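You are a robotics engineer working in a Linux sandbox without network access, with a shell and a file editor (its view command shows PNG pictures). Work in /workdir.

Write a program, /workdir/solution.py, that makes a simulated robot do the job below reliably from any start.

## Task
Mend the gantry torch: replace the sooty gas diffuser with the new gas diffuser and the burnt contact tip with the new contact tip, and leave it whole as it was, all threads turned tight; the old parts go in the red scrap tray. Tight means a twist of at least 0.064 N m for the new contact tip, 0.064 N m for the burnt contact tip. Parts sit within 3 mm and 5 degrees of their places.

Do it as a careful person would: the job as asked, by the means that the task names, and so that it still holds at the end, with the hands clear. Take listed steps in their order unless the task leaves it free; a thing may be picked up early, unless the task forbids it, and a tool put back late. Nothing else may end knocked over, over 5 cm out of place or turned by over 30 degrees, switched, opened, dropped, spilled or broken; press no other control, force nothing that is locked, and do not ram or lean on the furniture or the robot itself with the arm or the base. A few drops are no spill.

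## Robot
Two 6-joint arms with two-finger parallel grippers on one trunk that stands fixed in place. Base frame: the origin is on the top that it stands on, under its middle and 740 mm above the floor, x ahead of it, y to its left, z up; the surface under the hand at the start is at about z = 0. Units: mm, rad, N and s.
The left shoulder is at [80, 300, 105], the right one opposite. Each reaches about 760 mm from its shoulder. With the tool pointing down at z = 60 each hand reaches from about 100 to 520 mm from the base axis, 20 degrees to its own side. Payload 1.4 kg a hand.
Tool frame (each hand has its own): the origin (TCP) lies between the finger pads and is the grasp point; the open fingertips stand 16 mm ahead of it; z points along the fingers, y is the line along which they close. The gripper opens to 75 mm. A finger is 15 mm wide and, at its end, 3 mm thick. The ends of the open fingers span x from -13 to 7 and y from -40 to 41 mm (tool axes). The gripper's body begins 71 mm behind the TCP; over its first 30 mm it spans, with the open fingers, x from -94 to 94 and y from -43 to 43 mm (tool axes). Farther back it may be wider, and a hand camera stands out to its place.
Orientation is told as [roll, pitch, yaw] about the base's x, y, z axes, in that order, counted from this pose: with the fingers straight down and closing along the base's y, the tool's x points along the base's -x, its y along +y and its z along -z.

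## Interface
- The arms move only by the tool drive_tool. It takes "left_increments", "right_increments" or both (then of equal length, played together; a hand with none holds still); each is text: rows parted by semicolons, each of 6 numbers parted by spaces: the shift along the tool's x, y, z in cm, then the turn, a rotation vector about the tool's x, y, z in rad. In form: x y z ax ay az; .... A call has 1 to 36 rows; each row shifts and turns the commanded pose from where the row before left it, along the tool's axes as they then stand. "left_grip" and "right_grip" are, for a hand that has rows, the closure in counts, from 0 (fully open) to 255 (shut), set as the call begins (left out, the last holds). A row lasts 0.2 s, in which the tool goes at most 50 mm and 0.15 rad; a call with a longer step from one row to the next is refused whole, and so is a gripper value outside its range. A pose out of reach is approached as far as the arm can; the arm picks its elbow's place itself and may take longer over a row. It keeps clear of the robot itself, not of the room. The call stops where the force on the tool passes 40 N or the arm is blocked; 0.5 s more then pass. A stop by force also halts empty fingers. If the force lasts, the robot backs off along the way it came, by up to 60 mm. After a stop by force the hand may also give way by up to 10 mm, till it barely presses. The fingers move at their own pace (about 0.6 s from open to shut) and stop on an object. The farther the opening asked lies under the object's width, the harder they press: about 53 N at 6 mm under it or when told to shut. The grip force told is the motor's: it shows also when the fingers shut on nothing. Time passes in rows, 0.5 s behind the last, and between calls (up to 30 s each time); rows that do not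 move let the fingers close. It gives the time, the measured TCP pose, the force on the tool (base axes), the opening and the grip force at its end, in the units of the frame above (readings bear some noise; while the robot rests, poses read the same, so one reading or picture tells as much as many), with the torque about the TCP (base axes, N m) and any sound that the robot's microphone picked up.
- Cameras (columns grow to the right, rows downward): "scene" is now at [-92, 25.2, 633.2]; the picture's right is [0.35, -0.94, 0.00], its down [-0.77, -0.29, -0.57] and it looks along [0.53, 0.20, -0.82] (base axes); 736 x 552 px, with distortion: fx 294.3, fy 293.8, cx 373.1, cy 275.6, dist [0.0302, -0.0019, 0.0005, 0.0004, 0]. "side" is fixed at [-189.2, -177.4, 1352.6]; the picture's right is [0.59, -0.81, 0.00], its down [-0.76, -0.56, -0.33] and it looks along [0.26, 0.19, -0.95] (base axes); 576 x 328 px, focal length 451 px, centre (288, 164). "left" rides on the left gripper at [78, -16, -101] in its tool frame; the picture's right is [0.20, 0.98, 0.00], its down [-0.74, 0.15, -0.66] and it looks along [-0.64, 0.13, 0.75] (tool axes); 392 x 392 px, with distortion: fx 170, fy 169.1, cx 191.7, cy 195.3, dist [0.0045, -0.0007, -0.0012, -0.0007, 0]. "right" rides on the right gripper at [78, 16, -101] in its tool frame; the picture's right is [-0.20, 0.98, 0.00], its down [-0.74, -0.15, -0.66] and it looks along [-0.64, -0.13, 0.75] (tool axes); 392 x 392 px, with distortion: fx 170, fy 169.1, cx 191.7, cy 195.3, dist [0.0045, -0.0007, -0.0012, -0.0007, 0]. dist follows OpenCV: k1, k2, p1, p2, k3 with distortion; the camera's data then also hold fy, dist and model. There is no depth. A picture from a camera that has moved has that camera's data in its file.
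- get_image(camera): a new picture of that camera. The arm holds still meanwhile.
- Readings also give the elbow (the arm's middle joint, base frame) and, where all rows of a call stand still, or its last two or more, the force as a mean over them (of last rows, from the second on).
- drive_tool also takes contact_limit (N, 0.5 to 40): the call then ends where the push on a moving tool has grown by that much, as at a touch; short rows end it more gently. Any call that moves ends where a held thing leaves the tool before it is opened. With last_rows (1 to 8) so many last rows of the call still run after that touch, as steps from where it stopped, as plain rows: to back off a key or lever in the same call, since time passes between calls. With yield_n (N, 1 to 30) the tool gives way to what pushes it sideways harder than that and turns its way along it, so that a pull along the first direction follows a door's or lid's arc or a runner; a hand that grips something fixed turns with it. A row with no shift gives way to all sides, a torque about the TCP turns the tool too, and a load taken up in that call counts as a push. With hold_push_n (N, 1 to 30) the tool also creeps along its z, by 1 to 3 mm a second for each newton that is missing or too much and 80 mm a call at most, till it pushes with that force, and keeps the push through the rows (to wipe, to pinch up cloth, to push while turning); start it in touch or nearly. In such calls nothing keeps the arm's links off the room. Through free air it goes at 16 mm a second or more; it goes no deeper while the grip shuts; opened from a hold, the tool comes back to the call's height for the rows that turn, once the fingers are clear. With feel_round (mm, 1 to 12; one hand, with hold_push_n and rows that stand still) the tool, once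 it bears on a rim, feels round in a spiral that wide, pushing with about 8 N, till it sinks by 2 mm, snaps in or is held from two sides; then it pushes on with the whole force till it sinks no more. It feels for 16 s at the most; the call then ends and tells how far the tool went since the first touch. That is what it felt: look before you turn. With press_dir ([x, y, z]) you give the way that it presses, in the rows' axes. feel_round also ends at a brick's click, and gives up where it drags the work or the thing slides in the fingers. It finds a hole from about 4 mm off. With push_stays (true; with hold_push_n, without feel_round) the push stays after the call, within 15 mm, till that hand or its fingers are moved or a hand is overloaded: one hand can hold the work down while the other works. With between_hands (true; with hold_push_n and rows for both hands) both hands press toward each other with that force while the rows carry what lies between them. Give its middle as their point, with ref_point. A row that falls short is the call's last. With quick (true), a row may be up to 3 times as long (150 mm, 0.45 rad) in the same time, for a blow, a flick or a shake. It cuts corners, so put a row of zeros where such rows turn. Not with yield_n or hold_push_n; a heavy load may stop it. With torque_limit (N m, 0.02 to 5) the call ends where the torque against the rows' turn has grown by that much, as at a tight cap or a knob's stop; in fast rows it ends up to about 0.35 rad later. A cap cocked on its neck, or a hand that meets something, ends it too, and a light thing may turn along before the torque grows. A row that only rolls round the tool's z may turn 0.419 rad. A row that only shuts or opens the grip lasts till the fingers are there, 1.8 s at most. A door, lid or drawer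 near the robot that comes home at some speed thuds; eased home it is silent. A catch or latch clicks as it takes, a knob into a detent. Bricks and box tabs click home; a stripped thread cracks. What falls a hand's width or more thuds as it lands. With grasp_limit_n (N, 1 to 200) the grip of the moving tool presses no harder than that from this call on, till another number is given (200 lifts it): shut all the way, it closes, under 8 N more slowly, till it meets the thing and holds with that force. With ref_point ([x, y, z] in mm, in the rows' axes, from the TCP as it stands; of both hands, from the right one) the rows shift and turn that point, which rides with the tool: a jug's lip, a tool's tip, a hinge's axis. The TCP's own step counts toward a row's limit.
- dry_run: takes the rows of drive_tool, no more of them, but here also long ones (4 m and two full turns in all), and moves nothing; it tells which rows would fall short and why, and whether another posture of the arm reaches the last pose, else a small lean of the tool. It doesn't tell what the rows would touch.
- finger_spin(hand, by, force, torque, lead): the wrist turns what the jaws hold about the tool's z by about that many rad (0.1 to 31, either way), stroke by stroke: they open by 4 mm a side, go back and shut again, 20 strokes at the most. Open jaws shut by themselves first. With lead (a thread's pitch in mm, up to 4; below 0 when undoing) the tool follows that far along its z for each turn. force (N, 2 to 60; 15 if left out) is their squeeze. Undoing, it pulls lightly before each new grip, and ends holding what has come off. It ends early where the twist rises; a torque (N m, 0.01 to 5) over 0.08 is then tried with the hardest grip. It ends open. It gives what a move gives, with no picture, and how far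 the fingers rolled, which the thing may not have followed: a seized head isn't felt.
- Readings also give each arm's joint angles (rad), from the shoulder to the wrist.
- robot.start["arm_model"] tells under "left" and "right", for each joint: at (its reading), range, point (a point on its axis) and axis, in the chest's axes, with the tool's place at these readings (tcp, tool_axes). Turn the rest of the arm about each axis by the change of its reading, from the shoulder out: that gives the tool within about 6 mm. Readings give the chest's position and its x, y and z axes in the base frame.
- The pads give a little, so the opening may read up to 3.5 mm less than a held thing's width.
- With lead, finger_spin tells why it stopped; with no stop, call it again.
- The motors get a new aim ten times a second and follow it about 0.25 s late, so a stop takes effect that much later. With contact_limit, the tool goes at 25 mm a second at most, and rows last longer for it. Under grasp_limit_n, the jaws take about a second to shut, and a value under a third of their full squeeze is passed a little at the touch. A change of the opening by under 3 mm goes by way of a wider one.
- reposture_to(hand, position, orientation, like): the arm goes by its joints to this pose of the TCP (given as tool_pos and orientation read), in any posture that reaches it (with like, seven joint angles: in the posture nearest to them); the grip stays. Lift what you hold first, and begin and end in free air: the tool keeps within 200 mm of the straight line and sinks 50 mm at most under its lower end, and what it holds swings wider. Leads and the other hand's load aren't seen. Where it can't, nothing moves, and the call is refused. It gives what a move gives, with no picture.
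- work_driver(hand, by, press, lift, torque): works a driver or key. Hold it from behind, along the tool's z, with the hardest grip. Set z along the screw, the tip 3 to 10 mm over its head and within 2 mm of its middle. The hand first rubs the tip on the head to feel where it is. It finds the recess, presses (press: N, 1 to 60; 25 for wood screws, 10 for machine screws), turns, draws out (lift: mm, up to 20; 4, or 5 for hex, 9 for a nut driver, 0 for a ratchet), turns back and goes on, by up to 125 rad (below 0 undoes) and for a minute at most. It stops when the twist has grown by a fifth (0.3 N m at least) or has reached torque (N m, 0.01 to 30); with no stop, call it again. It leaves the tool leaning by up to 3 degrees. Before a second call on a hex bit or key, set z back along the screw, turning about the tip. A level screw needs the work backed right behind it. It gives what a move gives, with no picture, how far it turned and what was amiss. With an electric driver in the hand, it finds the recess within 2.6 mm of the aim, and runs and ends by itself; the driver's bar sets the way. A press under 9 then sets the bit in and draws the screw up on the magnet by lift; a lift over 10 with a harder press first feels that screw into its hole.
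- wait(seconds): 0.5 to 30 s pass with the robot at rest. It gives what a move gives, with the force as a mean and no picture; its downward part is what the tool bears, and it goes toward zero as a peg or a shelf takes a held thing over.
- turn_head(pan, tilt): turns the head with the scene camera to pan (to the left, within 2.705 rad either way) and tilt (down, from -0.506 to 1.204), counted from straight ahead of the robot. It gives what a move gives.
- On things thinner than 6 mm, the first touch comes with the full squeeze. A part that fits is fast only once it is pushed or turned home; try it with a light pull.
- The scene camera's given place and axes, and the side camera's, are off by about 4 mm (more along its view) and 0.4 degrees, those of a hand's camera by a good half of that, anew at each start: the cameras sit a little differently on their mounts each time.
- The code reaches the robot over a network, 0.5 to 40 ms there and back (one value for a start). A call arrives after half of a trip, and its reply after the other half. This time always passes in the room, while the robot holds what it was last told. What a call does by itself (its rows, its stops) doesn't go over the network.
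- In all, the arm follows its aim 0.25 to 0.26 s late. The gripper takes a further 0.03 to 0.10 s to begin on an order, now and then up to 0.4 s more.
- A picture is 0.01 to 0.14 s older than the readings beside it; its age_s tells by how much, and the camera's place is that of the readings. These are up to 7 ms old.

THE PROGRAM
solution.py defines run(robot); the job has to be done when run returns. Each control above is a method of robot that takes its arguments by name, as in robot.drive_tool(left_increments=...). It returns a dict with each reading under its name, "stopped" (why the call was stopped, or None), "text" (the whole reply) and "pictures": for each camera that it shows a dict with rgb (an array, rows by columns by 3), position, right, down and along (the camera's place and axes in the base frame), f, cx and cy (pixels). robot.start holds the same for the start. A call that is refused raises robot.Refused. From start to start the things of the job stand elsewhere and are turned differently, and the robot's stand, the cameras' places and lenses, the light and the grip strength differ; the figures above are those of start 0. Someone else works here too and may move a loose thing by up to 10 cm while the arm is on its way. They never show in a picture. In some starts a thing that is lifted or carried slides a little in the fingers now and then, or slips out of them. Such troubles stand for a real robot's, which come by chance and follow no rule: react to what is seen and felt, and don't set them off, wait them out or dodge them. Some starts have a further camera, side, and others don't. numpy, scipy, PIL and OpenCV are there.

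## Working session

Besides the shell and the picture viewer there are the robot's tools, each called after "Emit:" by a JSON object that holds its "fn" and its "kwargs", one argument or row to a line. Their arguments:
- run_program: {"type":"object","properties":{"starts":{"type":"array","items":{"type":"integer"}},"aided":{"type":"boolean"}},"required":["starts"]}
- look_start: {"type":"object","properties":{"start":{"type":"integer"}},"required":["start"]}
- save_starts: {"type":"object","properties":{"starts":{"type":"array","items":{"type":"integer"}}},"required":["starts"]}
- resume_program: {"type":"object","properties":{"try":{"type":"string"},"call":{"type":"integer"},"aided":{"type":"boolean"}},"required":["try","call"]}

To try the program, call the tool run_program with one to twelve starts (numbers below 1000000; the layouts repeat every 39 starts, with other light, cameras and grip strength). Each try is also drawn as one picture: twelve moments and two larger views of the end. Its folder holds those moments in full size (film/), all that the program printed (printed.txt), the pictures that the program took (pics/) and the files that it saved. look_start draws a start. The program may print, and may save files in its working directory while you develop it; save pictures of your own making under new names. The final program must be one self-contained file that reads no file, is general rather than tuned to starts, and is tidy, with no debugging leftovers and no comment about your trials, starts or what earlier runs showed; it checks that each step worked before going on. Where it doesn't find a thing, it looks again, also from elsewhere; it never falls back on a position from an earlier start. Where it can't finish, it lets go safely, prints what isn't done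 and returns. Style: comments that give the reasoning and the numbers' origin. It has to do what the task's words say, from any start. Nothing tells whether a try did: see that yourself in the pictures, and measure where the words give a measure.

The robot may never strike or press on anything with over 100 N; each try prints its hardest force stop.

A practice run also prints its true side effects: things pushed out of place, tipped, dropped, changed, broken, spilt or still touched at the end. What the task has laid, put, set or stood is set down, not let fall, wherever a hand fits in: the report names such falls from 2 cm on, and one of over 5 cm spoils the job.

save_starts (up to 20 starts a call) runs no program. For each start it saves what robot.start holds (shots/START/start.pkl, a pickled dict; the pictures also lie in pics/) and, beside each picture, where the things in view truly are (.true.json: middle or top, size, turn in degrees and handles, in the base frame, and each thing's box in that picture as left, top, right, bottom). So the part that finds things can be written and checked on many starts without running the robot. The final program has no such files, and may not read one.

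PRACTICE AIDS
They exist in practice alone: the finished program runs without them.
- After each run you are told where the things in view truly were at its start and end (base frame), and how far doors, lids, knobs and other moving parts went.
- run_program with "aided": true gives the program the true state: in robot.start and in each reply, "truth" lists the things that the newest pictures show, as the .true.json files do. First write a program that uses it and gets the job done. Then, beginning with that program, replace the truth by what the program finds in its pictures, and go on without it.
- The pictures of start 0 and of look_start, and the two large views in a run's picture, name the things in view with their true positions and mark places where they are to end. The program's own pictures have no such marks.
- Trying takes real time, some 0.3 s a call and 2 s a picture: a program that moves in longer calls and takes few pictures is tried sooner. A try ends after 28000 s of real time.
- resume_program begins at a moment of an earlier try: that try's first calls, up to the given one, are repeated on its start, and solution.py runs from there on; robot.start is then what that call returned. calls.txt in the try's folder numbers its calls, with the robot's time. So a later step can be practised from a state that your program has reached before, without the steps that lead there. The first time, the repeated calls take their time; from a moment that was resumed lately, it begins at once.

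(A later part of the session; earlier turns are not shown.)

```bash
cd /workdir/dev; cat k_find.py
```

```text
from k_room import *

# ---------------------------------------------------------------------------
# Finding things: by their colour against the bench's wood, then by their outline
# ---------------------------------------------------------------------------


def disc(radius):
    return cv2.getStructuringElement(cv2.MORPH_ELLIPSE, (2 * radius + 1,) * 2)


def ramp(values, nought, one):
    return np.clip((values - nought) / (one - nought), 0, 1)


def tones(view):
    """Each pixel's redness, coolness and lightness, as logarithms relative to the wood.
    That takes out the light's and the camera's colour cast. The wood's grain stays within
    0.05, 0.1 and 0.3 of zero."""
    red, green, blue = np.moveaxis(view.rgb, -1, 0)
    usual = np.median(view.rgb[(red > 1.35 * blue) & (red < 1.55 * green) & (red > 60)], 0)
    red, green, blue = np.moveaxis(np.log((view.rgb + 4) / (usual + 4)), -1, 0)
    return red - green, blue - red, (red + green + blue) / 3


# Each ramp is centred on a pixel that is half wood. Copper has a redness of 0.3 to 0.55,
# the tray of 0.9 and more; white and grey have a coolness near 0.45, the plate of 1.4.
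def copper(redness, coolness, lightness):
    return ramp(redness, 0.06, 0.2) * ramp(redness, 0.85, 0.7)


def scarlet(redness, coolness, lightness):
    return ramp(redness, 0.2, 0.6)


def grey(redness, coolness, lightness):
    return ramp(coolness, 0.1, 0.26) * ramp(coolness, 1.0, 0.8)


def soot(redness, coolness, lightness):
    """Dark in the red channel, which holds even where the tray tints a part."""
    return ramp(lightness + (redness - coolness) / 3, -0.5, -0.9) * ramp(coolness, 1.0, 0.8)


def wood(redness, coolness, lightness):
    return (abs(redness) < 0.12) & (abs(coolness) < 0.2)


def painted(view, pieces, corner=(0, 0), shape=None, fine=1):
    """How much of each pixel (in a window) the hulls of some point sets (world frame) cover."""
    shape = shape or view.rgb.shape[:2]
    canvas = np.zeros((shape[0] * fine, shape[1] * fine), np.uint8)
    for points in pieces:
        points = points[(points - view.eye) @ view.frame[:3, 2] > 15]
        if len(points) > 2:
            pixels = ((view.project(points) - corner + 0.5) * fine - 0.5) * 16
            cv2.fillConvexPoly(canvas, cv2.convexHull(pixels.round().astype(np.int32)), 255, shift=4)
    return cv2.resize(canvas, shape[::-1], interpolation=cv2.INTER_AREA) / 255


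def clear_of(view, pieces):
    """The pixels that the hulls of some point sets leave free, with a pixel to spare."""
    return 1 - cv2.dilate(painted(view, pieces), disc(1))


def centroid(weights):
    moments = cv2.moments(weights.astype(np.float32))
    return np.array([moments["m10"], moments["m01"]]) / (moments["m00"] + 1e-9)


STEEP_SIGHT = 0.4  # sine; along a flatter line of sight, 1 mm in height is over 2 mm in distance


class Thing:
    """Something that lies loose on the bench. Its frame has the origin at its foot."""

    def __init__(self, name, tone, pieces, postures):
        self.name, self.tone, self.pieces, self.postures = name, tone, pieces, postures
        self.middle = UP * np.vstack(pieces)[:, 2].max() / 2
        self.frame, self.votes, self.mounted = None, 0, False
        self.refuted = []  # places where it seemed to be, but a close look showed nothing
        self.floors = [BENCH]  # what it may rest on, from the highest down
        self.blank = []  # faces of another colour, which count neither for nor against it

    @property
    def centre(self):
        return carry(self.frame, self.middle)

    def likeness(self, view, shown):
        return self.tone(*tones(view))

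    def laid(self, posture, view, pixel):
        """The thing in a posture with its middle at a pixel, on the highest floor that is there."""
        middle = carry(posture, self.middle)
        for floor in self.floors:
            place = view.on_level(pixel, middle[2] + floor.high)
            if floor.spans(place):
                break
        return pose(place - middle) @ posture

    def overlap(self, view, posture, blob, shown, corner, rounds):
        """Slides the thing's outline onto a blob; gives its frame and their overlap (0 to 1)."""
        pixel = corner + centroid(blob)
        for _ in range(rounds):
            frame = self.laid(posture, view, pixel)
            whole = painted(view, [carry(frame, piece) for piece in self.pieces], corner, blob.shape, 3)
            counted = 1 - painted(view, [carry(frame, face) for face in self.blank], corner, blob.shape)
            cover, seen = whole * shown * counted, blob * counted
            if cover.sum() <= 0.3 * whole.sum():
                return frame, 0.0
            pixel = pixel + centroid(seen) - centroid(cover)
        overlap = np.minimum(cover, seen).sum() / np.maximum(cover, seen).sum()
        return self.laid(posture, view, pixel), overlap * (0.8 + 0.2 * (whole * shown).sum() / whole.sum())

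    def find(self, view, shown, possible):
        """Looks for the thing among the `shown` pixels, at places for which possible(place) holds.

        In one view a standing part can look like a lying one; so the overlaps of all
        postures add up over the views in which the thing has stayed in its place."""
        likeness = cv2.morphologyEx(self.likeness(view, shown).astype(np.float32), cv2.MORPH_OPEN, disc(1)) * shown
        count, labels, stats, middles = cv2.connectedComponentsWithStats((likeness > 0.5).astype(np.uint8))
        best = 0.62, None, None  # a round blob overlaps a tip's outline by about a half
        for label in 1 + np.flatnonzero(stats[1:, cv2.CC_STAT_AREA] > 20):
            frame = self.laid(self.postures[0], view, middles[label])
            place = carry(frame, self.middle)
            if view.ray(middles[label])[2] > -0.2 or not possible(place):
                continue
            x, y, width, height, area = stats[label]
            border = max(width, height) // 2 + 4
            corner = np.maximum([x - border, y - border], 0)
            window = np.s_[corner[1]:y + height + border, corner[0]:x + width + border]
            blob = likeness[window] * cv2.dilate((labels[window] == label).astype(np.uint8), np.ones((3, 3)))
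            size = painted(view, [carry(frame, piece) for piece in self.pieces], corner, blob.shape).sum()
            if not 0.25 * size < area < 3.5 * size:
                continue
            votes = np.array([self.overlap(view, p, blob, shown[window], corner, 2)[1] for p in self.postures])
            stayed = self.frame is not None and norm((place - self.centre)[:2]) < 30
            votes = votes + 0.5 * stayed * self.votes
            frame, overlap = self.overlap(view, self.postures[votes.argmax()], blob, shown[window], corner, 5)
            overlap += 0.08 * stayed - 0.12 * sum(norm((place - wrong)[:2]) < 20 for wrong in self.refuted)
            best = max(best, (overlap, frame, votes), key=lambda entry: entry[0])
        if best[1] is not None:
            self.fit = best[0]  # dev
            self.frame, self.votes = best[1:]
        return best[1] is not None


class Box(Thing):
    def __init__(self, name, tone, half, height):
        self.half, self.height = np.array(half, float), height
        super().__init__(name, tone, [Solid(pose(), 0, height, half).outline()],
                         [spun(pose(), np.zeros(3), a) for a in np.radians(np.arange(0, 180, 4))])

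    def overlap(self, view, posture, blob, shown, corner, rounds):
        """Labels and holes leave gaps in a box's blob; its hull has none."""
        hull = cv2.convexHull(np.argwhere(blob > 0.5)[:, ::-1].astype(np.int32))
        filled = cv2.fillConvexPoly(blob.copy(), hull, 1.0) * shown
        return super().overlap(view, posture, filled, shown, corner, rounds)

    def solids(self):
        return [Solid(self.frame, 0, self.height, self.half, 1.0)]


class Tray(Box):
    FLOOR = 4.0

    def solids(self):
        """Four walls of 3 mm."""
        return [Solid(self.frame @ pose(np.r_[(self.half - 1.5) * way, 0]), 0, self.height,
                      self.half * (1 - abs(way)), 2.5)
                for way in np.array([(1, 0), (-1, 0), (0, 1), (0, -1)])]

    @property
    def floor(self):
        return Solid(self.frame, 0, self.FLOOR, self.half)


class Part(Thing):
    """A round part of the torch: its (height, radius) profile, the height of its foot when
    it is home, the height on it and the width where the fingers hold it, and how far above
    home it rests before it is screwed or pressed on."""

    def __init__(self, name, tone, profile, seat, grip, width, play):
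        self.profile, self.seat, self.grip, self.width, self.play = profile, seat, grip, width, play
        self.length, self.radius = np.max(profile, 0)
        rings = [circle(z * UP, r)[0] for z, r in profile]
        lying = pose((0, 0, width / 2), turn(LEFTWARD * np.pi / 2))
        super().__init__(name, tone, [np.vstack(pair) for pair in zip(rings, rings[1:]) if np.ptp(np.vstack(pair)[:, 2])],
                         [pose()] + [spun(lying, np.zeros(3), a) for a in np.radians(np.arange(0, 360, 10))])

    @property
    def home(self):
        return pose(self.seat * UP)

    @property
    def standing(self):
        return self.frame[2, 2] > 0.7

    def solids(self):
        return [Solid(self.frame, 0, self.length, radius=self.radius)]

    def fit_outline(self, view, arm, frame, spread):
        """Fits the outline, but for what the hand hides. `spread` is the doubt of a step about
        the gripped point. Gives the new frame and the number of edges that agree."""
        into_hand, centre = inverse(arm.hand), pose(self.grip * UP)
        top = self.length - 0.5 if self.blank else np.inf  # a pale rim's inner edge would be taken for its outer

        def edges(moved, reach):
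            points, found, normals = turned_edges(view, moved @ inverse(centre), reach, self.profile,
                                                  lambda p: in_hand(carry(into_hand, p), arm.opening, 0.3), top)
            return points - self.grip * UP, found, normals

        step, _, agreeing = match(view, edges, frame @ centre, np.diag(np.r_[spread, 1e-4] ** 2), (8, 6, 4, 3, 2.5), blur=0.7)
        return frame @ centre @ nudge(step) @ inverse(centre), agreeing

    def spheres(self, frame):
        """Spheres along the part and round its rim; a little slim, as it may begin in touch."""
        radius = self.width / 2 - 1
        core = [(0, 0, z, radius) for z in np.linspace(radius + 1, self.length - radius, int(self.length / radius))]
        rim = np.c_[circle(2 * UP, self.profile[0][1] - 2)[0], np.ones(12)]
        spheres = np.vstack([core, rim])
        return np.c_[carry(frame, spheres[:, :3]), spheres[:, 3]]


class BrightTip(Part):
    """The new tip. Where it mirrors the blue plate it is nearly black; so near the plate,
    black counts as well if it joins on to copper."""

    def likeness(self, view, shown):
        redness, coolness, lightness = tones(view)
        own = self.tone(redness, coolness, lightness)
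        near = (painted(view, [Solid(PLATE.frame, 0, 36, PLATE.half, 6).outline()])
                * clear_of(view, [solid.outline() for solid in BLACK_NECK]))
        both = np.maximum(own, near * ramp(lightness, -0.6, -0.9) * ramp(coolness, 1.2, 0.9))
        count, labels = cv2.connectedComponents(cv2.morphologyEx(np.uint8(both * shown > 0.5), cv2.MORPH_OPEN, disc(1)))
        coppery = np.bincount(labels.ravel(), own.ravel(), count) > 0.25 * np.bincount(labels.ravel(), None, count)
        return np.where(coppery[labels], both, own)


class WhiteRing(Part):
    """The new diffuser. Its outline is much the same standing or lying and its wall takes on
    the wood's tint, but standing it shows a white rim round a dark bore of 14 mm."""

    def overlap(self, view, posture, blob, shown, corner, rounds):
        frame, overlap = super().overlap(view, posture, blob, shown, corner, rounds)
        if posture[2, 2] < 0.5:
            lit = view.colour(view.project([carry(frame, self.middle) + 8 * UP])).mean() > view.rgb[::4, ::4].mean()
            return frame, 0.8 * overlap * lit
        place = carry(frame, self.middle)
        if unit(view.eye - place)[2] < STEEP_SIGHT and self.frame is not None and norm(place - self.centre) < 20:
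            return frame, overlap  # the rim is seen edge-on, so the outline in the known place has to do
        shifts = np.mgrid[-7:7.1:0.5, -7:7.1:0.5, :1].reshape(3, -1, 1).transpose(1, 2, 0)
        bore, rim, beyond = [
            np.log(view.colour(view.project(circle(self.length * UP, r, 16)[0] + shifts, frame)).mean(-1) + 4)
            for r in (5.2, 8.5, 11.8)]
        best = np.argmax((2 * rim - bore - beyond).mean(1))
        contrast = np.percentile(rim[best] - np.maximum(bore[best], beyond[best]), 30)
        return frame @ pose(shifts[best, 0]), 0.95 * ramp(contrast, -0.1, 0.25) * (overlap > 0.4)


TIP = [(0, 3), (7, 3), (7, 6), (28, 6), (28, 5.2), (45, 3)]  # thread, hexagon, cone
DIFFUSER = [(0, 10), (20, 10)]
NOZZLE = [(0, 12.75), (1, 13.75), (57, 13.75), (76, 10.5)]


def find_torch(view):
    """The torch's frame in the frame of a view from the head, or None.

    The plate is the blue patch of its size; the fit of its edges, washers and nozzle tells
    which end is which."""
    blue = cv2.morphologyEx(is_blue(view.rgb).astype(np.uint8), cv2.MORPH_CLOSE, np.ones((5, 5)))
    count, labels, stats, _ = cv2.connectedComponentsWithStats(blue)
    doubt = np.diag(np.array([15, 15, 4, 0.007, 0.007, 0.06]) ** 2)  # the camera's errors, as told
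    best = 70, None
    for label in 1 + np.flatnonzero(stats[1:, cv2.CC_STAT_AREA] > 500):
        pixels = np.argwhere(labels == label)[:, ::-1]
        middle, sides, degrees = cv2.minAreaRect(view.on_level(pixels, PLATE_TOP)[:, :2].astype(np.float32))
        if abs(max(sides) - 215) > 30 or abs(min(sides) - 100) > 30:
            continue
        for angle in np.radians(degrees + 90 * (sides[0] > sides[1]) + np.array([0, 180])):
            torch = pose((*middle, 0), turn(UP * angle)) @ pose(-65 * LEFTWARD)

            def edges(frame, reach):
                return joined([plate_edges(view, frame, reach, lambda p: in_torch(p, 141)),
                               turned_edges(view, frame, reach, [(z + 65, r) for z, r in NOZZLE],
                                            lambda p: p[..., 2] < 0)])

            step, _, agreeing = match(view, edges, torch, doubt, (5, 4, 3, 2.5))
            best = max(best, (agreeing, torch @ nudge(step)), key=lambda entry: entry[0])
    return best[1]


LEAFLET_WIDTH, LEAFLET_HEIGHT, LEAFLET_LEAN, LEAFLET_LIP = 420, 282, 0.35, 4.5


def find_leaflet(view, possible):
    """The standing leaflet as a solid, from the straight line where its paper meets the wood."""
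    redness, coolness, lightness = tones(view)
    paper = (coolness > 0.2) & (lightness > 0.1)
    bench = (abs(redness) < 0.1) & (abs(coolness) < 0.15)
    rows, columns = np.nonzero(paper[:-4] & ~paper[1:-3] & bench[4:])
    points = view.on_level(np.c_[columns, rows + 0.5], 0)
    points = points[[possible(point) for point in points]]
    best = 60, None, None  # its lower edge is some 150 pixels long, the rack's 40
    for angle in np.radians(np.arange(-60, 60, 0.5)):
        depths = points @ turn(UP * angle)[:, 0]
        on_line = abs(depths - depths[:, None]) < 3
        row = on_line[on_line.sum(1).argmax()]
        best = max(best, (row.sum(), angle, points[row]), key=lambda entry: entry[0])
    if best[1] is None:
        return []
    rotation = turn(UP * best[1])
    depths, across, _ = (best[2] @ rotation).T
    across = across[abs(across - np.median(across)) < 0.65 * LEAFLET_WIDTH]
    frame = pose(rotation @ [depths.mean() - LEAFLET_LIP, (across.min() + across.max()) / 2, 0],
                 rotation @ turn(LEFTWARD * LEAFLET_LEAN))
    half_width = LEAFLET_WIDTH - min(np.ptp(across), LEAFLET_WIDTH) / 2  # allows for a hidden end
    return [Solid(frame @ pose(80 * AHEAD), -10, LEAFLET_HEIGHT + 6, (80, half_width), 6)]
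```

```bash
cd /workdir/dev; cat k_arm.py k_room.py
```

```text
from k_vis import *

# ---------------------------------------------------------------------------
# An arm: where it truly is, and how to bring it somewhere
# ---------------------------------------------------------------------------

# How far the command must lead each joint before friction lets it move (rad), and the
# share of that lead which only winds up the gear; both from stepping single joints.
FRICTION_LEAD = np.array([12, 21, 19, 19.5, 20, 17]) * 1e-3
WIND_UP = np.array([0.34, 0.08, 0.03, 0.04, 0.12, 0.07])
JOINT_SETS = np.array(list(product((0, 1), repeat=6)))

# The errors that the hand camera measures against the torch: the joints' zeros, their
# bending under the arm's weight, a small rest that changes with the posture, and the
# shift and turn of the arm's foot and of the camera's mount.
ZEROS, BENDING, REST, FOOT, MOUNT = (slice(i, i + 6) for i in range(0, 30, 6))
USUAL_ERRORS = np.r_[np.array([0, 0, 0, 0, 0, 0, 0, 1.5, 0, 9, 18, 0]) * 1e-3, np.zeros(18)]
REST_SPREAD = 0.9e-3
ERROR_SPREAD = np.r_[[0.045] * 6, np.array([0.01, 2, 3, 8, 8, 0.01]) * 1e-3, [REST_SPREAD] * 6,
                     20, 10, 8, 0.015, 0.02, 0.015, [2.5] * 3, [0.004] * 3]


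class Trouble(Exception):
    """A step did not go as it should."""


class Arm:
    def __init__(self, robot, name):
        self.robot, self.name = robot, name
        self.shoulder_in_base = pose((60, 300 * SIDE[name], 105))
        self.shoulder = self.shoulder_in_base  # in the world frame, once the torch is found
        self.errors, self.doubt = USUAL_ERRORS.copy(), np.diag(ERROR_SPREAD**2)
        self.reply = robot.start
        self.command = self.link = backward(self.tool_reading())
        self.mount = (inverse(self.shoulder_in_base @ self.tool_reading())
                      @ given_pose(robot.start["pictures"][name]))
        self.lead, self.rest_lead = FRICTION_LEAD.copy(), np.zeros(6)
        self.in_step = self.sighted = self.calibrated = False
        self.troubled = []  # postures in which a step went wrong
        self.trail = []  # the paths by which it has come from its parking place
        self.load = self.held = None  # the part in the fingers, and its pose in the tool frame

    # -- readings and the error model

    def tool_reading(self):
        rotation = Rotation.from_euler("xyz", self.reply[self.name + "_orientation"]).as_matrix()
        return inverse(self.shoulder_in_base) @ pose(self.reply[self.name + "_tool_pos"], rotation @ FINGERS_DOWN)

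    @property
    def opening(self):
        return self.reply[self.name + "_grip_width"]

    def take(self, reply):
        """Notes a reply's readings. What was known of a joint's rest error fades as it turns."""
        self.reply = reply
        a = reply[self.name + "_joint angles"]
        side = SIDE[self.name]
        told = np.array([-side * a[0], a[1], a[3], a[4], side * (a[5] - np.pi / 2), side * a[6]])
        motors = (backward(self.tool_reading()) + told) / 2  # two readings with noise of their own
        link = motors - WIND_UP * (self.command - motors)
        kept = np.ones(len(self.errors))
        kept[REST] = 0.85 * np.exp(-abs(link - self.link) / 0.2)
        self.errors *= kept
        self.doubt = self.doubt * np.outer(kept, kept) + np.diag((1 - kept**2) * REST_SPREAD**2)
        self.link = link

    def offsets(self, link):
        return self.errors[ZEROS] + self.errors[REST] + self.errors[BENDING] * weight_torques(link)

    def foot(self):
        return self.shoulder @ nudge(self.errors[FOOT])

    def chain(self, link):
        """The true tool pose, joint points and joint axes at these link angles."""
        tool, points, axes = forward(link + self.offsets(link))
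        foot = self.foot()
        return foot @ tool, carry(foot, points), axes @ foot[:3, :3].T

    @property
    def hand(self):
        return self.chain(self.link)[0]

    def camera_on(self, hand):
        return hand @ self.mount @ nudge(self.errors[MOUNT])

    def angles_for(self, hand):
        true = backward(inverse(self.foot()) @ hand)
        return None if true is None else true - self.offsets(true - self.offsets(true))

    def camera_slopes(self):
        """The camera's step (shift of the world's origin, turn) for each of the errors."""
        hand, points, axes = self.chain(self.link)
        joints = np.c_[np.cross(points, axes), axes].T

        def own_steps(frame):
            rotation = frame[:3, :3]
            return np.block([[rotation, np.cross(frame[:3, 3], rotation.T).T], [np.zeros((3, 3)), rotation]])

        return np.hstack([joints, joints * weight_torques(self.link), joints,
                          own_steps(self.foot()), own_steps(self.camera_on(hand))])

    def learn(self, frame, covariance):
        """Kalman update of the errors from a camera pose that was fitted with their doubt as
        its prior; `covariance` is the doubt that this fit left."""
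        slopes = self.camera_slopes()
        before = slopes @ self.doubt @ slopes.T
        gain = self.doubt @ slopes.T @ np.linalg.inv(before)
        for _ in range(3):
            self.errors += gain @ step_of(frame @ inverse(self.camera_on(self.hand)))
        self.doubt -= gain @ (before - covariance) @ gain.T

    def picture(self):
        picture = self.robot.get_image(camera=self.name)["pictures"][self.name]
        return View(picture, self.camera_on(self.hand))

    def find_fingers(self, view):
        """Measures the camera's mount on the open fingers in its picture."""
        camera = self.mount @ nudge(self.errors[MOUNT])
        frame, view.frame = view.frame, camera
        # The fit moves the fingers in the camera's frame: the mount's step, reversed.
        def edges(moved, reach):
            points, found, normals = finger_edges(view, moved @ inverse(camera), reach)
            return carry(inverse(camera), points), found, normals

        before = self.doubt[MOUNT, MOUNT]
        step, covariance, count = match(view, edges, camera, before, (8, 6, 4, 3, 2.5))
        view.frame = frame
        if count < 50:
            return False
        gain = self.doubt[:, MOUNT] @ np.linalg.inv(before)
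        self.errors -= gain @ step
        self.doubt -= gain @ (before - covariance) @ gain.T
        view.frame = self.camera_on(self.hand)
        return True

    # -- moving

    def rows(self, commands):
        """The arguments of drive_tool or dry_run that lead through joint commands."""
        tools = [forward(angles)[0] for angles in [self.command, *commands]]
        steps = [step_of(inverse(a) @ b) * [0.1, 0.1, 0.1, 1, 1, 1] for a, b in zip(tools, tools[1:])]
        return {self.name + "_increments": "; ".join(" ".join(f"{v:.6f}" for v in s) for s in steps)}

    def allows(self, path, hands):
        """Whether the robot would let the arm along a path, and on through some hand poses,
        without meeting itself."""
        picks = np.unique(np.linspace(len(path) - 1, 0, 36 - len(hands)).round().astype(int))
        links = [path[i] for i in picks] + [self.angles_for(hand) for hand in hands]
        return (all(link is not None for link in links)
                and "fall short" not in self.robot.dry_run(**self.rows(links))["text"])

    def send(self, commands, closure=None, **options):
        """Plays joint commands as rows of drive_tool."""
        rows, ahead = [self.command], list(commands)
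        while ahead:
            step = step_of(inverse(forward(rows[-1])[0]) @ forward(ahead[0])[0])
            if norm(step[:3]) > 45 or norm(step[3:]) > 0.14 or abs(ahead[0] - rows[-1]).max() > 0.15:
                ahead.insert(0, (rows[-1] + ahead[0]) / 2)  # too long for one row
            else:
                rows.append(ahead.pop(0))
        if closure is not None:
            options[self.name + "_grip"] = int(closure)
        for first in range(1, len(rows), 36):
            reply = self.robot.drive_tool(**self.rows(rows[first:first + 36]), **options)
            self.command = rows[first:first + 36][-1]
            if reply["stopped"]:
                self.lose_step(reply)
                raise Trouble(f"the {self.name} arm stopped: {reply['stopped']}")
            self.take(reply)

    def lose_step(self, reply):
        """After a call that ended early the robot holds about where it is."""
        self.reply = reply
        self.command = backward(self.tool_reading())
        self.take(reply)
        self.in_step = False

    def get_in_step(self):
        """Rows only shift the command; this sets it outright. For free air."""
        tool = self.shoulder_in_base @ forward(self.link)[0]
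        self.in_step = True
        try:
            reply = self.robot.reposture_to(
                hand=self.name, position=list(tool[:3, 3]),
                orientation=list(Rotation.from_matrix(tool[:3, :3] @ FINGERS_DOWN).as_euler("xyz")))
        except self.robot.Refused:
            return  # what is left of the difference is learnt as the lead at rest
        self.command = self.link
        self.take(reply)

    def follow(self, path, free=True, **options):
        """Leads the joints along link angles, each by its friction's lead, and then lets the
        command fall back so that friction holds them. Free moves refine the leads."""
        path = np.array([self.link, *path])
        ways = np.sign(np.diff(path, axis=0)) * (np.ptp(path, axis=0) > 1.5e-3)
        commands = [path[0] + self.rest_lead + 0.8 * ways[0] * self.lead]
        commands += list(path[1:] + self.rest_lead + ways * self.lead)
        commands += [commands[-1]] * 2 + [path[-1] + self.rest_lead]
        self.send(commands, **options)
        if "out of reach" in self.reply["text"]:  # harmless if it was only the lead
            if abs(path[-1] - self.link).max() > 0.04:
                raise Trouble(f"the {self.name} arm would meet the robot")
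        elif free:
            tail = np.array([np.argmax(np.r_[way[::-1] != way[-1], True]) for way in ways.T])
            travel = abs(path[-1] - path[len(path) - 1 - tail, np.arange(6)])
            short = np.clip(path[-1] - self.link, -0.012, 0.012) * (ways[-1] != 0)
            self.rest_lead += 0.3 * short * np.where(travel > 0.012, 1, 0.5)
            self.lead = np.clip(self.lead + 0.12 * short * ways[-1], 0.7 * FRICTION_LEAD, 1.4 * FRICTION_LEAD)

    def line(self, start, end, stride=25.0):
        """Link angles along the straight line between hand poses, `stride` mm to a row."""
        step = step_of(inverse(start) @ end)
        count = int(max(norm(step[:3]), 250 * norm(step[3:])) / stride) + 1
        return [self.angles_for(start @ nudge(step * (i + 1) / count)) for i in range(count)]

    def move(self, *hands, stride=25.0, **options):
        stops = [self.hand, *hands]
        path = [angles for a, b in zip(stops, stops[1:]) for angles in self.line(a, b, stride)]
        if any(angles is None for angles in path):
            raise Trouble(f"a place is too far for the {self.name} arm")
        self.follow(path, **options)

    def settle(self, hand, within=0.6, point=(0, 0, 0), height=1.5):
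        """Brings a point of the tool to where it lies in this hand pose: `within` so many mm
        across and `height` mm in height, the tool's tilt within 0.025 rad.

        Every joint that moves slips by some mrad at random, which is most of a millimetre at
        the tool. So each trim uses the set of joints that leaves the least expected error.
        """
        goal = carry(hand, point)
        weights = within / np.array([within, within, height, 0.025, 0.025, 0.04])
        for _ in range(8):
            now, points, axes = self.chain(self.link)
            miss = weights * np.r_[goal - carry(now, point), turn_of(hand[:3, :3] @ now[:3, :3].T)]
            if max(norm(miss[:2]), abs(miss[2]), norm(miss[3:])) < within:
                break
            levers = weights * np.c_[np.cross(axes, carry(now, point) - points), axes]
            changes = np.array([np.linalg.solve(used @ used.T + 9 * np.eye(6), used @ miss)
                                for used in JOINT_SETS[..., None] * levers])
            changes *= abs(changes) > 0.002  # less would not overcome the friction
            slips = (changes != 0) @ (0.12 * FRICTION_LEAD * norm(levers)) ** 2
            errors = norm(miss - changes @ levers) ** 2 + np.where(changes.any(1), slips, np.inf)
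            self.follow([self.link + changes[errors.argmin()]])
        if norm(goal - carry(self.hand, point)) > 5:
            raise Trouble(f"the {self.name} hand does not get to its place")

    def holds(self, part):
        """The pads give by up to 3.5 mm; across its corners a tip is 1.7 mm wider."""
        return -3.5 < self.opening - part.width < 2.5

    def jaws(self, opening, force=200):
        """Sets the opening; shutting on a thing, the jaws press with `force` at most."""
        closure = np.clip(round(255 * (1 - opening / FULL_OPENING)), 0, 255)
        self.send([self.command] * (3 if force == 200 else 7), closure, grasp_limit_n=force)
        return self.opening
from k_arm import *

# ---------------------------------------------------------------------------
# Room to move: the hand as spheres, everything else as solids
# ---------------------------------------------------------------------------


class Solid:
    """A prism along its frame's z whose section is a rectangle grown by a radius.
    `berth` is how far the hand would like to stay from it."""

    def __init__(self, frame, low, high, half=(0, 0), radius=0.0, berth=12.0):
        self.frame, self.low, self.high = frame, low, high
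        self.half, self.radius, self.berth = np.array(half, float), radius, berth

    def spans(self, place):
        return (abs(carry(inverse(self.frame), place)[:2]) < self.half).all()

    def outline(self):
        """Points on the surface, whose hull is the solid."""
        ring = circle((0, 0, 0), 1, 16)[0] @ turn(UP * 0.01)
        ring = ring * self.radius + np.sign(ring) * [*self.half, 0]
        heights = np.linspace(self.low, self.high, int((self.high - self.low) / 40) + 2)
        return carry(self.frame, (ring + heights[:, None, None] * UP).reshape(-1, 3))


BENCH = Solid(pose(), -50, 0, (2000, 2000), berth=0)
PLATE = Solid(pose((0, 65, 0)), 0, PLATE_TOP, (45, 105), berth=2)
BLACK_NECK = [Solid(along((0, 0, 27), LEFTWARD), 0, 80, radius=12),  # its level run
              Solid(pose(), 23, 50, radius=12.5),  # elbow
              Solid(pose(), 50, 65, radius=14)]  # collar
TORCH = [*BLACK_NECK,
         Solid(pose((0, 102, 0)), 0, 46, (25, 23)),  # clamp
         Solid(along((0, 0, 27), LEFTWARD), 124, 165, radius=17),  # hose nut
         Solid(pose(), 65, 79, radius=11),  # the nozzle's seat
         Solid(pose(), 79, 101, radius=6.5)]  # the tip's holder


def robot_solids(base):
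    """The head's post and the arms' columns, each with its foot. The robot itself refuses
    to bring a hand within some 30 mm of them."""
    return [Solid(base, 0, 30, radius=54, berth=20), Solid(base, 0, 150, radius=34, berth=35),
            Solid(base @ along((0, 0, 130), unit(np.array([-0.55, 0, 1]))), 0, 320, radius=30, berth=35),
            *(Solid(base @ pose((60, y, 0)), 0, 150, radius=52, berth=35) for y in (300, -300)),
            *(Solid(base @ pose((60, y, 0)), 0, 6, (40, 104), berth=4) for y in (300, -300))]


def arm_solids(arm):
    """Upper arm, forearm and hand of an arm at rest."""
    hand, points, _ = arm.chain(arm.link)
    limbs = [Solid(along(a, unit(b - a)), -30, norm(b - a) + 30, radius=48, berth=35)
             for a, b in zip(points[1:3], points[2:4])]
    return limbs + [Solid(hand, -260, 16, (80, 50), 22, berth=35)]


def finger_spheres():
    """One finger, from its outline: x, distance out from the pad's face, z, radius."""
    spheres = []
    for z in 14, 9, 3, -4, -12, -22, -34, -48, -62, -76:
        radius = np.interp(z, [-62, -45, -25, -15, 15], [32, 25, 13, 8, 2.5]) / 2
        back = np.interp(z, [-62, -26, -3, 15], [-70, -37, -21, -5.5]) + radius
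        count = int((6 - radius - back) / max(1.3 * radius, 4)) + 2
        spheres += [(x, radius, z, radius) for x in np.linspace(back, 6 - radius, count)]
    return np.array(spheres)


FINGER = finger_spheres()
BODY = np.array([(x, y, -88, 26) for x in (-76, -46, -16) for y in (-26, 0, 26)]
                + [(-44, 0, -125, 40), (-44, 0, -166, 45), (-56, 0, -205, 58)], float)


def hand_spheres(name, opening):
    """Spheres (x, y, z, radius) round the fingers, the body and the camera on its stalk."""
    finger = FINGER + [0, opening / 2, 0, 0]
    camera = [(82, -16 * SIDE[name], -108, 28), (45, -12 * SIDE[name], -113, 14), (20, -8 * SIDE[name], -117, 14)]
    return np.vstack([finger, finger * [1, -1, 1, 1], BODY, camera])


# The joints' ranges, less what friction makes the command lead; the elbow stays a little bent.
LOWEST = np.array([-2.4, -1.4, 0.55, -1.46, -1.44, -1.99])
HIGHEST = np.array([2.4, 1.9, 2.9, 1.47, 1.44, 1.99])
# Out of the head camera's view of the bench and of the other arm's way, yet inside the
# bench's edge, where a wall may stand.
PARKED = {name: backward(hand_at(turn(UP * 0.6 * side) @ [195, 0, 110], 0.6 * side, 0.3))
          for name, side in SIDE.items()}


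def in_range(link, slack=0.03):
    return link is not None and (link > LOWEST - slack).all() and (link < HIGHEST + slack).all()


def is_parked(arm):
    return abs(arm.link - PARKED[arm.name]).max() < 0.06


class Room:
    """The solids round an arm, for judging its postures and finding ways between them."""

    def __init__(self, arm, solids):
        self.arm = arm
        self.into = np.array([inverse(solid.frame) for solid in solids])
        self.sizes = np.array([[*s.half, s.radius, s.low, s.high] for s in solids]).T[..., None]
        self.berth = np.array([solid.berth for solid in solids])

    def gaps(self, spheres):
        """Each solid's distance from the nearest of some spheres (x, y, z, radius)."""
        x, y, z = np.moveaxis(self.into[:, :3, :3] @ spheres[:, :3].T + self.into[:, :3, 3:], 1, 0)
        half_x, half_y, radius, low, high = self.sizes
        x, y, end = abs(x) - half_x, abs(y) - half_y, np.maximum(low - z, z - high)
        side = np.hypot(np.maximum(x, 0), np.maximum(y, 0)) + np.minimum(np.maximum(x, y), 0) - radius
        distance = np.hypot(np.maximum(side, 0), np.maximum(end, 0)) + np.minimum(np.maximum(side, end), 0)
        return (distance - spheres[:, 3]).min(1)

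    def gaps_at(self, link, spheres):
        """The same for the arm in a posture, with spheres that are given in its tool frame."""
        hand, points, _ = self.arm.chain(link)
        limbs = np.c_[[points[2], (points[2] + points[3]) / 2, points[3]], [55, 45, 45]]
        return self.gaps(np.vstack([np.c_[carry(hand, spheres[:, :3]), spheres[:, 3]], limbs]))

    def cost(self, hand, spheres, margin=0.0):
        """How awkward a hand pose is: near solids, near the wrist's limits, far stretched or
        folded, or like one that has led to trouble."""
        link = self.arm.angles_for(hand)
        if not in_range(link, 0):
            return np.inf
        gaps = self.gaps_at(link, spheres) - margin
        if gaps.min() < -0.5:
            return np.inf
        return (np.sum(np.maximum(self.berth - gaps, 0) ** 2 / (self.berth + 1)) + link[4] ** 2
                + 0.5 * link[5] ** 2 + 300 * max(link[3] - 1.32, 0) ** 2 + 8 * max(1.2 - link[2], 0) ** 2
                + 40 * max(link[2] - 2.45, 0) ** 2 + 8 * sum(abs(link - other).max() < 0.2 for other in self.arm.troubled))

    def hides(self, place, hand):
        """Whether a solid stands between a place and the camera of a hand."""
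        sight = unit(self.arm.camera_on(hand)[:3, 3] - place)
        return self.gaps(np.c_[place + np.arange(20, 120, 5)[:, None] * sight, np.full(20, 5)]).min() < 0

    def aloft(self, link, radius):
        """A posture with the same swing and roll that has the hand well above the torch."""
        high = backward(hand_at((radius, 0, 130), 0, 0.45))
        return np.array([link[0], *high[1:5], link[5]])

    def route(self, goal, spheres, margin=0.0):
        """Link angles from the present posture to another: straight if there is room, else
        level with the higher end, else aloft. Nothing is passed nearer than need be."""
        start = self.arm.link
        ends = np.minimum(self.gaps_at(start, spheres), self.gaps_at(goal, spheres))
        wanted = np.minimum(np.maximum(0.6 * self.berth, 18) + 0.6 * margin, ends) - 1
        hands = [self.arm.chain(link)[0] for link in (start, goal)]
        top = max(hand[2, 3] for hand in hands)
        stops = [[]] + [[self.arm.angles_for(raised(hand, top + more - hand[2, 3])) for hand in hands]
                        for more in (0, 25, 60)]
        stops += [vias for radius in (250, 200, 320) for vias in (
            [self.aloft(goal, radius)], [self.aloft(start, radius)],
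            [self.aloft(start, radius), self.aloft(goal, radius)])]
        best = -np.inf, None
        for vias in stops:
            if not all(map(in_range, vias)):
                continue
            corners = [start, *vias, goal]
            # Checked every 0.02 rad, some 8 mm of the hand; a row makes three such steps.
            path = np.vstack([np.linspace(a, b, 3 * int(abs(b - a).max() / 0.06) + 4)[1:]
                              for a, b in zip(corners, corners[1:]) if abs(b - a).max() > 1e-3 or b is goal])
            gaps = np.min([self.gaps_at(link, spheres) for link in path], 0)
            if (gaps >= wanted).all():
                return path[2::3]
            if (gaps >= np.minimum(8, ends - 3)).all():
                best = max(best, ((gaps - wanted).min(), path[2::3]), key=lambda entry: entry[0])
        return best[1]
```

```bash
cd /workdir/dev; cat k_cell.py
```

```text
from k_find import *

# ---------------------------------------------------------------------------
# The work cell: what stands where, looking, and getting about
# ---------------------------------------------------------------------------

HEADINGS = np.radians(np.arange(-180, 180, 15))


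class Cell:
    def __init__(self, robot):
        self.robot = robot
        self.arms = [Arm(robot, name) for name in ("right", "left")]
        # Sizes from the hand cameras' pictures and the jaws' opening. The tips are held on the
        # hexagon, the nozzle on its straight part, the diffuser clear of the seat below it.
        self.nozzle = Part("nozzle", copper, NOZZLE, 65, 52, 27.5, 10)
        self.old_tip = Part("burnt contact tip", soot, TIP, 94, 20, 11, 4)
        self.new_tip = BrightTip("new contact tip", copper, TIP, 94, 20, 11, 4)
        self.old_diffuser = Part("sooty gas diffuser", soot, DIFFUSER, 79, 13, 20, 0)
        self.new_diffuser = WhiteRing("new gas diffuser", grey, DIFFUSER, 79, 13, 20, 0)
        self.tray = Tray("scrap tray", scarlet, (50, 65), 32)
        self.rack = Box("tip rack", grey, (15, 45), 16)
        self.nozzle.blank = [circle(self.nozzle.length * UP, 11.5)[0]]  # its white mouth
        for part in self.nozzle, self.old_tip, self.old_diffuser:
            part.mounted, part.frame = True, part.home
        self.things = [self.tray, self.rack, self.new_tip, self.new_diffuser,
                       self.nozzle, self.old_tip, self.old_diffuser]
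        self.base = self.head = self.overview = None
        self.fixtures, self.leaflet = [], []

    # -- what is where

    def placed(self, *without):
        return [thing for thing in self.things if thing.frame is not None and thing not in without]

    def solids(self, arm, *without):
        """Everything that stands on the bench, as far as it is known, and the arm at rest."""
        return (self.fixtures + self.leaflet + [solid for thing in self.placed(*without) for solid in thing.solids()]
                + [solid for other in self.arms if other is not arm for solid in arm_solids(other)])

    def room(self, arm, *without):
        """The bench ends some 240 mm outside a shoulder at the least, and a wall may follow;
        the hand goes farther out only for a thing that lies there."""
        across = [carry(inverse(self.base), thing.centre)[1] for thing in self.placed()]
        sides = [Solid(self.base @ pose((0, side * (max(530, 170 + max(side * y for y in across)) + 100), 0)),
                       0, 900, (900, 100)) for side in (1, -1)]
        return Room(arm, [BENCH, PLATE] + sides + self.solids(arm, *without))

    def in_tray(self, part):
        return (isinstance(part, Part) and part.frame is not None and self.tray.frame is not None
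                and self.tray.floor.spans(part.centre))

    def on_bench(self, place):
        x, y, _ = carry(inverse(self.base), place)
        return -60 < x < 600 and abs(y) < 600

    def shown(self, view, arm, thing, *riders):
        """The pixels that are not taken up by what is already known, or by the hand itself."""
        without, shades = (thing, *riders), tones(view)
        pieces = [solid.outline() for solid in self.solids(arm, self.rack, *without)
                  if solid not in self.leaflet + BLACK_NECK]
        if self.tray in self.placed(*without) and thing.tone is not soot:
            pieces.append(carry(self.tray.frame, self.tray.pieces[0]))
        if arm:
            hand = arm.hand
            balls = hand_spheres(arm.name, arm.opening)[:-3]
            corners = np.vstack([np.eye(3), -np.eye(3)])
            pieces += [carry(hand, ball[:3] + 1.3 * ball[3] * corners) for ball in balls]
            if arm.load and arm.load not in without:
                pieces += [carry(hand @ arm.held, piece) for piece in arm.load.pieces]
        shown = clear_of(view, pieces)
        # Copper that shows well within the black neck stands in front of it.
        neck = np.uint8(clear_of(view, [solid.outline() for solid in BLACK_NECK]) == 0)
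        before = cv2.erode(neck, disc(3)) * shown * (thing.tone is copper) * (copper(*shades) > 0.5)
        before = cv2.dilate(cv2.morphologyEx(np.uint8(before), cv2.MORPH_OPEN, disc(1)), disc(8))
        shown = shown * np.maximum(1 - neck, before)
        # The leaflet and the rack are white all round. So they end where wood begins, or a dark
        # part that lies on it; the parts in the leaflet's drawings don't touch the wood.
        white = self.leaflet + (self.rack.solids() if self.rack in self.placed(thing) else [])
        insides = [clear_of(view, [solid.outline()]) == 0 for solid in white]
        inside = np.any([neck < 0, *insides], 0)
        bench = wood(*shades) | (thing.tone is not grey) & (thing.tone(*shades) > 0.2)
        bench = cv2.morphologyEx(np.uint8(bench & (shown > 0)), cv2.MORPH_OPEN, np.ones((3, 3)))
        labels = cv2.connectedComponents(bench)[1]
        islands = cv2.connectedComponents(np.uint8(inside & ~np.isin(labels, labels[~inside & (bench > 0)])))[1]
        largest = [np.bincount(islands[mask & (islands > 0)], minlength=1).argmax() for mask in insides]
        return shown * ((islands == 0) | ~np.isin(islands, largest))

    def sees(self, view, thing, arm=None):
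        """Looks for a loose thing in a view, and notes its place."""
        reach = np.inf
        if isinstance(thing, Part):
            reach = 30 * thing.width if arm else reach  # farther off, it is under six pixels wide
            thing.floors = [PLATE, *[tray.floor for tray in self.placed() if tray is self.tray], BENCH]
        before, riders = thing.frame, [part for part in self.things if thing is self.tray and self.in_tray(part)]
        found = thing.find(view, self.shown(view, arm, thing, *riders),
                           lambda place: self.on_bench(place) and norm(place - view.eye) < reach)
        for part in riders:
            part.frame = pose((thing.frame - before)[:3, 3]) @ part.frame
        if found and isinstance(thing, Part) and thing.standing:
            # Against the black neck a part looks longer, and so farther; but it can't be in the neck.
            out = thing.centre * FLAT - np.clip(thing.centre[1], 0, 80) * LEFTWARD
            thing.frame = pose(unit(out) * max(13 + thing.radius - norm(out), 0)) @ thing.frame
        return found

    def share_seen(self, view, part, frame):
        """How much of a part's outline, were it at `frame`, has the part's colour."""
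        cover = painted(view, [carry(frame, piece) for piece in part.pieces])
        cover = cv2.erode(cover, disc(1))
        return (part.tone(*tones(view)) * cover).sum() / (cover.sum() + 1e-9)

    # -- the head camera

    def head_picture(self):
        picture = self.robot.get_image(camera="scene")["pictures"]["scene"]
        return View(picture, given_pose(picture))

    def set_up(self):
        """Clears the head camera's view and ties the world frame to the torch."""
        for arm in self.arms:
            # A hand may begin just in front of the leaflet or just beside it. So it first
            # goes outward and a little back, and only then all the way back and up.
            arm.take(arm.reply)
            aside = pose((-25, 55 * SIDE[arm.name], 0)) @ arm.hand
            arm.move(aside, arm.shoulder @ hand_at((205, 65 * SIDE[arm.name], 85), 0, 0.3))
            arm.get_in_step()
            arm.follow(np.linspace(arm.link, PARKED[arm.name], 6)[1:])
        for pan in 0, 0.4, -0.4:
            self.robot.turn_head(pan=pan, tilt=1.0)
            view = self.head_picture()
            torch = find_torch(view)
            if torch is not None:
                break
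        else:
            raise Trouble("the torch is not to be seen")
        self.head = inverse(torch)
        self.base = inverse(pose(torch[:3, 3] * FLAT, turn(UP * turn_of(torch[:3, :3])[2])))
        self.fixtures = TORCH + robot_solids(self.base)
        for arm in self.arms:
            arm.shoulder = self.base @ arm.shoulder_in_base
        view.frame = self.head @ view.frame
        self.survey(view)

    def survey(self, view=None):
        """Finds the leaflet and all loose things afresh. What is not seen is taken to have stayed."""
        if view is None:
            self.park()
            view = self.head_picture()
            view.frame = self.head @ view.frame
        self.overview = view
        self.leaflet = find_leaflet(view, self.on_bench) or self.leaflet
        loose = [thing for thing in self.things if not thing.mounted
                 and all(thing is not arm.load for arm in self.arms)]
        return [thing for thing in loose if self.sees(view, thing)]

    def free_spots(self, arm, part):
        """Bare places on the bench, best first: apart from other things, handy to arm and torch."""
        spots = carry(self.base, np.mgrid[50:430:25, -400:401:25, :1].reshape(3, -1).T)
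        pixels = self.overview.project(spots[:, None] + np.vstack([circle((0, 0, 0), r)[0] for r in (10, 22, 34)]))
        bare = map_coordinates(1.0 * wood(*tones(self.overview)), pixels.T[::-1], order=0).min(0)
        room = Room(arm, [PLATE] + self.solids(arm, part))
        others = [thing.centre for thing in self.placed(part) if isinstance(thing, Part) and not thing.mounted]
        scored = []
        for spot in spots[bare > 0]:
            gap = room.gaps(np.array([[*spot + 10 * UP, 0]])).min()
            apart = min([norm(spot - centre) for centre in others] + [150])
            if gap > 40:
                scored.append((0.35 * norm(spot) + 0.4 * abs(norm((spot - arm.shoulder[:3, 3]) * FLAT) - 330)
                               - 1.5 * min(gap, 70) - apart, spot))
        return [spot for _, spot in sorted(scored, key=lambda entry: entry[0])]

    # -- getting about

    def spheres(self, arm):
        spheres = hand_spheres(arm.name, arm.opening)
        return np.vstack([spheres, arm.load.spheres(arm.held)]) if arm.load else spheres

    def travel(self, arm, hand, *then, margin=0.0, slack=0.0):
        """Takes the hand to a pose if there is a way, also on to the poses `then` and `slack`
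        mm round the last of them, for the corrections to come."""
        path = self.room(arm).route(arm.angles_for(hand), self.spheres(arm), margin)
        around = [pose(shift) @ last for last in then[-1:] for shift in circle(-slack * UP, slack, 4)[0]]
        if path is None or not arm.allows(path, [*then, *around]):
            return False
        arm.trail.append([*path[::-1], arm.link])
        arm.follow(path)
        return True

    def park(self):
        """Where no direct way is found, an arm goes back the way it came until there is one."""
        for arm in self.arms:
            while not is_parked(arm):
                path = self.room(arm).route(PARKED[arm.name], self.spheres(arm))
                if path is not None and arm.allows(path, []):
                    arm.follow(path)
                    break
                if not arm.trail:
                    raise Trouble(f"the {arm.name} arm has no way back")
                arm.follow(arm.trail.pop())
            arm.trail.clear()

    def vantage(self, arm, target, height, used=(), margin=0.0):
        """Takes the hand to where its camera has the target well clear of the fingers, from a
        heading far from the `used` ones. False if it can't."""
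        room, spheres, options = self.room(arm), self.spheres(arm), []
        # The picture is free from -0.15 to 0.65 rad off the fingers' direction.
        for lean, slant, drop in product((0.32, 0.45, 0.6), (0.3, 0.17, 0.05), (0, 35)):
            eye = (hand_at((height - drop) * UP, 0, lean) @ arm.mount)[:3, 3]
            back = eye[0] + eye[2] * np.tan(lean + slant)
            for heading in HEADINGS:
                hand = hand_at(target + (height - drop) * UP - back * turn(UP * heading)[:, 0], heading, lean)
                novelty = min([abs(wrapped(heading - other)) for other in used] + [1.0])
                options.append((room.cost(hand, spheres, margin) + 8 * (lean - slant) + drop / 12 - 12 * novelty, hand))
        options = sorted((o for o in options if np.isfinite(o[0])), key=lambda option: option[0])
        return any(self.travel(arm, hand, margin=margin) for _, hand in options[:12])

    # -- the hand cameras

    def look(self, arm):
        """A picture from the hand. Whatever it shows of the plate corrects the arm's errors."""
        view = arm.picture()
        self.sight_torch(arm, view)
        return view

    def sight_torch(self, arm, view):
        slopes = arm.camera_slopes()
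        doubt = slopes @ arm.doubt @ slopes.T
        start = np.zeros(6) if arm.sighted else rough_torch(view, doubt)
        if start is None:
            return False
        top = max([101] + [part.seat + part.length for part in self.things if part.mounted])
        into_hand = inverse(arm.hand)

        def edges(torch, reach):
            return plate_edges(view, torch, reach, lambda points: in_torch(points, top)
                               | in_hand(carry(into_hand @ torch, points), arm.opening))

        near = np.trace(doubt[:3, :3]) < 2.5**2
        step, covariance, agreeing = match(view, edges, np.eye(4), doubt,
                                           (4, 3, 2.5) if near else (8, 6, 4, 3, 2.5), start)
        # A whole view of the plate gives some 150 edges; a first fit must have most of them.
        if agreeing < (40 if arm.sighted else 90):
            return False
        view.frame = inverse(nudge(step)) @ view.frame
        arm.learn(view.frame, covariance)
        arm.sighted = True
        return True

    def calibrate(self, arm):
        """The readings are off by degrees and centimetres. Views of the plate from three
        headings measure that; until the first is fitted, the hand keeps 45 mm from everything."""
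        self.park()
        used, views, fingers = [], 0, False
        for _ in range(7):
            height, margin = ((150 + 25 * (views == 1), 10) if arm.sighted else (215, 45))
            if not self.vantage(arm, 55 * LEFTWARD, height, used, margin):
                break
            used.append(heading_of(arm.hand))
            view = arm.picture()
            fingers = fingers or arm.find_fingers(view)
            views += self.sight_torch(arm, view)
            if fingers and views >= 3:
                arm.calibrated = True
                return
        raise Trouble(f"the {arm.name} hand's camera gets no good view of the plate")

    def search(self, thing, maybe_mounted=False):
        """Finds a loose thing: with the head camera, else with the hands' cameras, first
        round the torch, which hides what stands behind it, then all over the bench."""
        if thing in self.survey():
            return
        grid = carry(self.base, [(x, y, 0) for y in (-150, 150, -380, 380) for x in (300, 130, 450)])
        for target, count in [(np.zeros(3), 2), *((place, 1) for place in grid)]:
            for arm in sorted(self.arms, key=lambda arm: norm(arm.shoulder[:3, 3] - target))[:count]:
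                used = []
                while len(used) < count and not arm.load and self.vantage(arm, target, 175, used, 5):
                    used.append(heading_of(arm.hand))
                    view = self.look(arm)
                    if maybe_mounted and count > 1 and self.share_seen(view, thing, raised(thing.home, 3)) > 0.6:
                        thing.mounted, thing.frame = True, raised(thing.home, thing.play)
                    if thing.mounted or self.sees(view, thing, arm) and self.confirm(thing, used[-1:]):
                        return self.park()
                self.park()
        thing.refuted.clear()  # one of those may have been the right place after all
        raise Trouble(f"the {thing.name} is not to be found")

    def confirm(self, thing, used):
        """A half-hidden part that stands can look like one that lies farther off. So the hands
        look at its place from new headings, until two views agree."""
        for arm in sorted(self.arms, key=lambda arm: (is_parked(arm), norm(arm.shoulder[:3, 3] - thing.centre))):
            for _ in range(2):
                before = thing.centre
                if arm.load or not self.vantage(arm, before * FLAT, 165, used, 5):
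                    break
                used = [*used, heading_of(arm.hand)]
                if self.sees(self.look(arm), thing, arm) and norm(thing.centre - before) < 8:
                    return True
            self.park()
        thing.refuted.append(thing.centre)
        thing.frame = None
        return False
```

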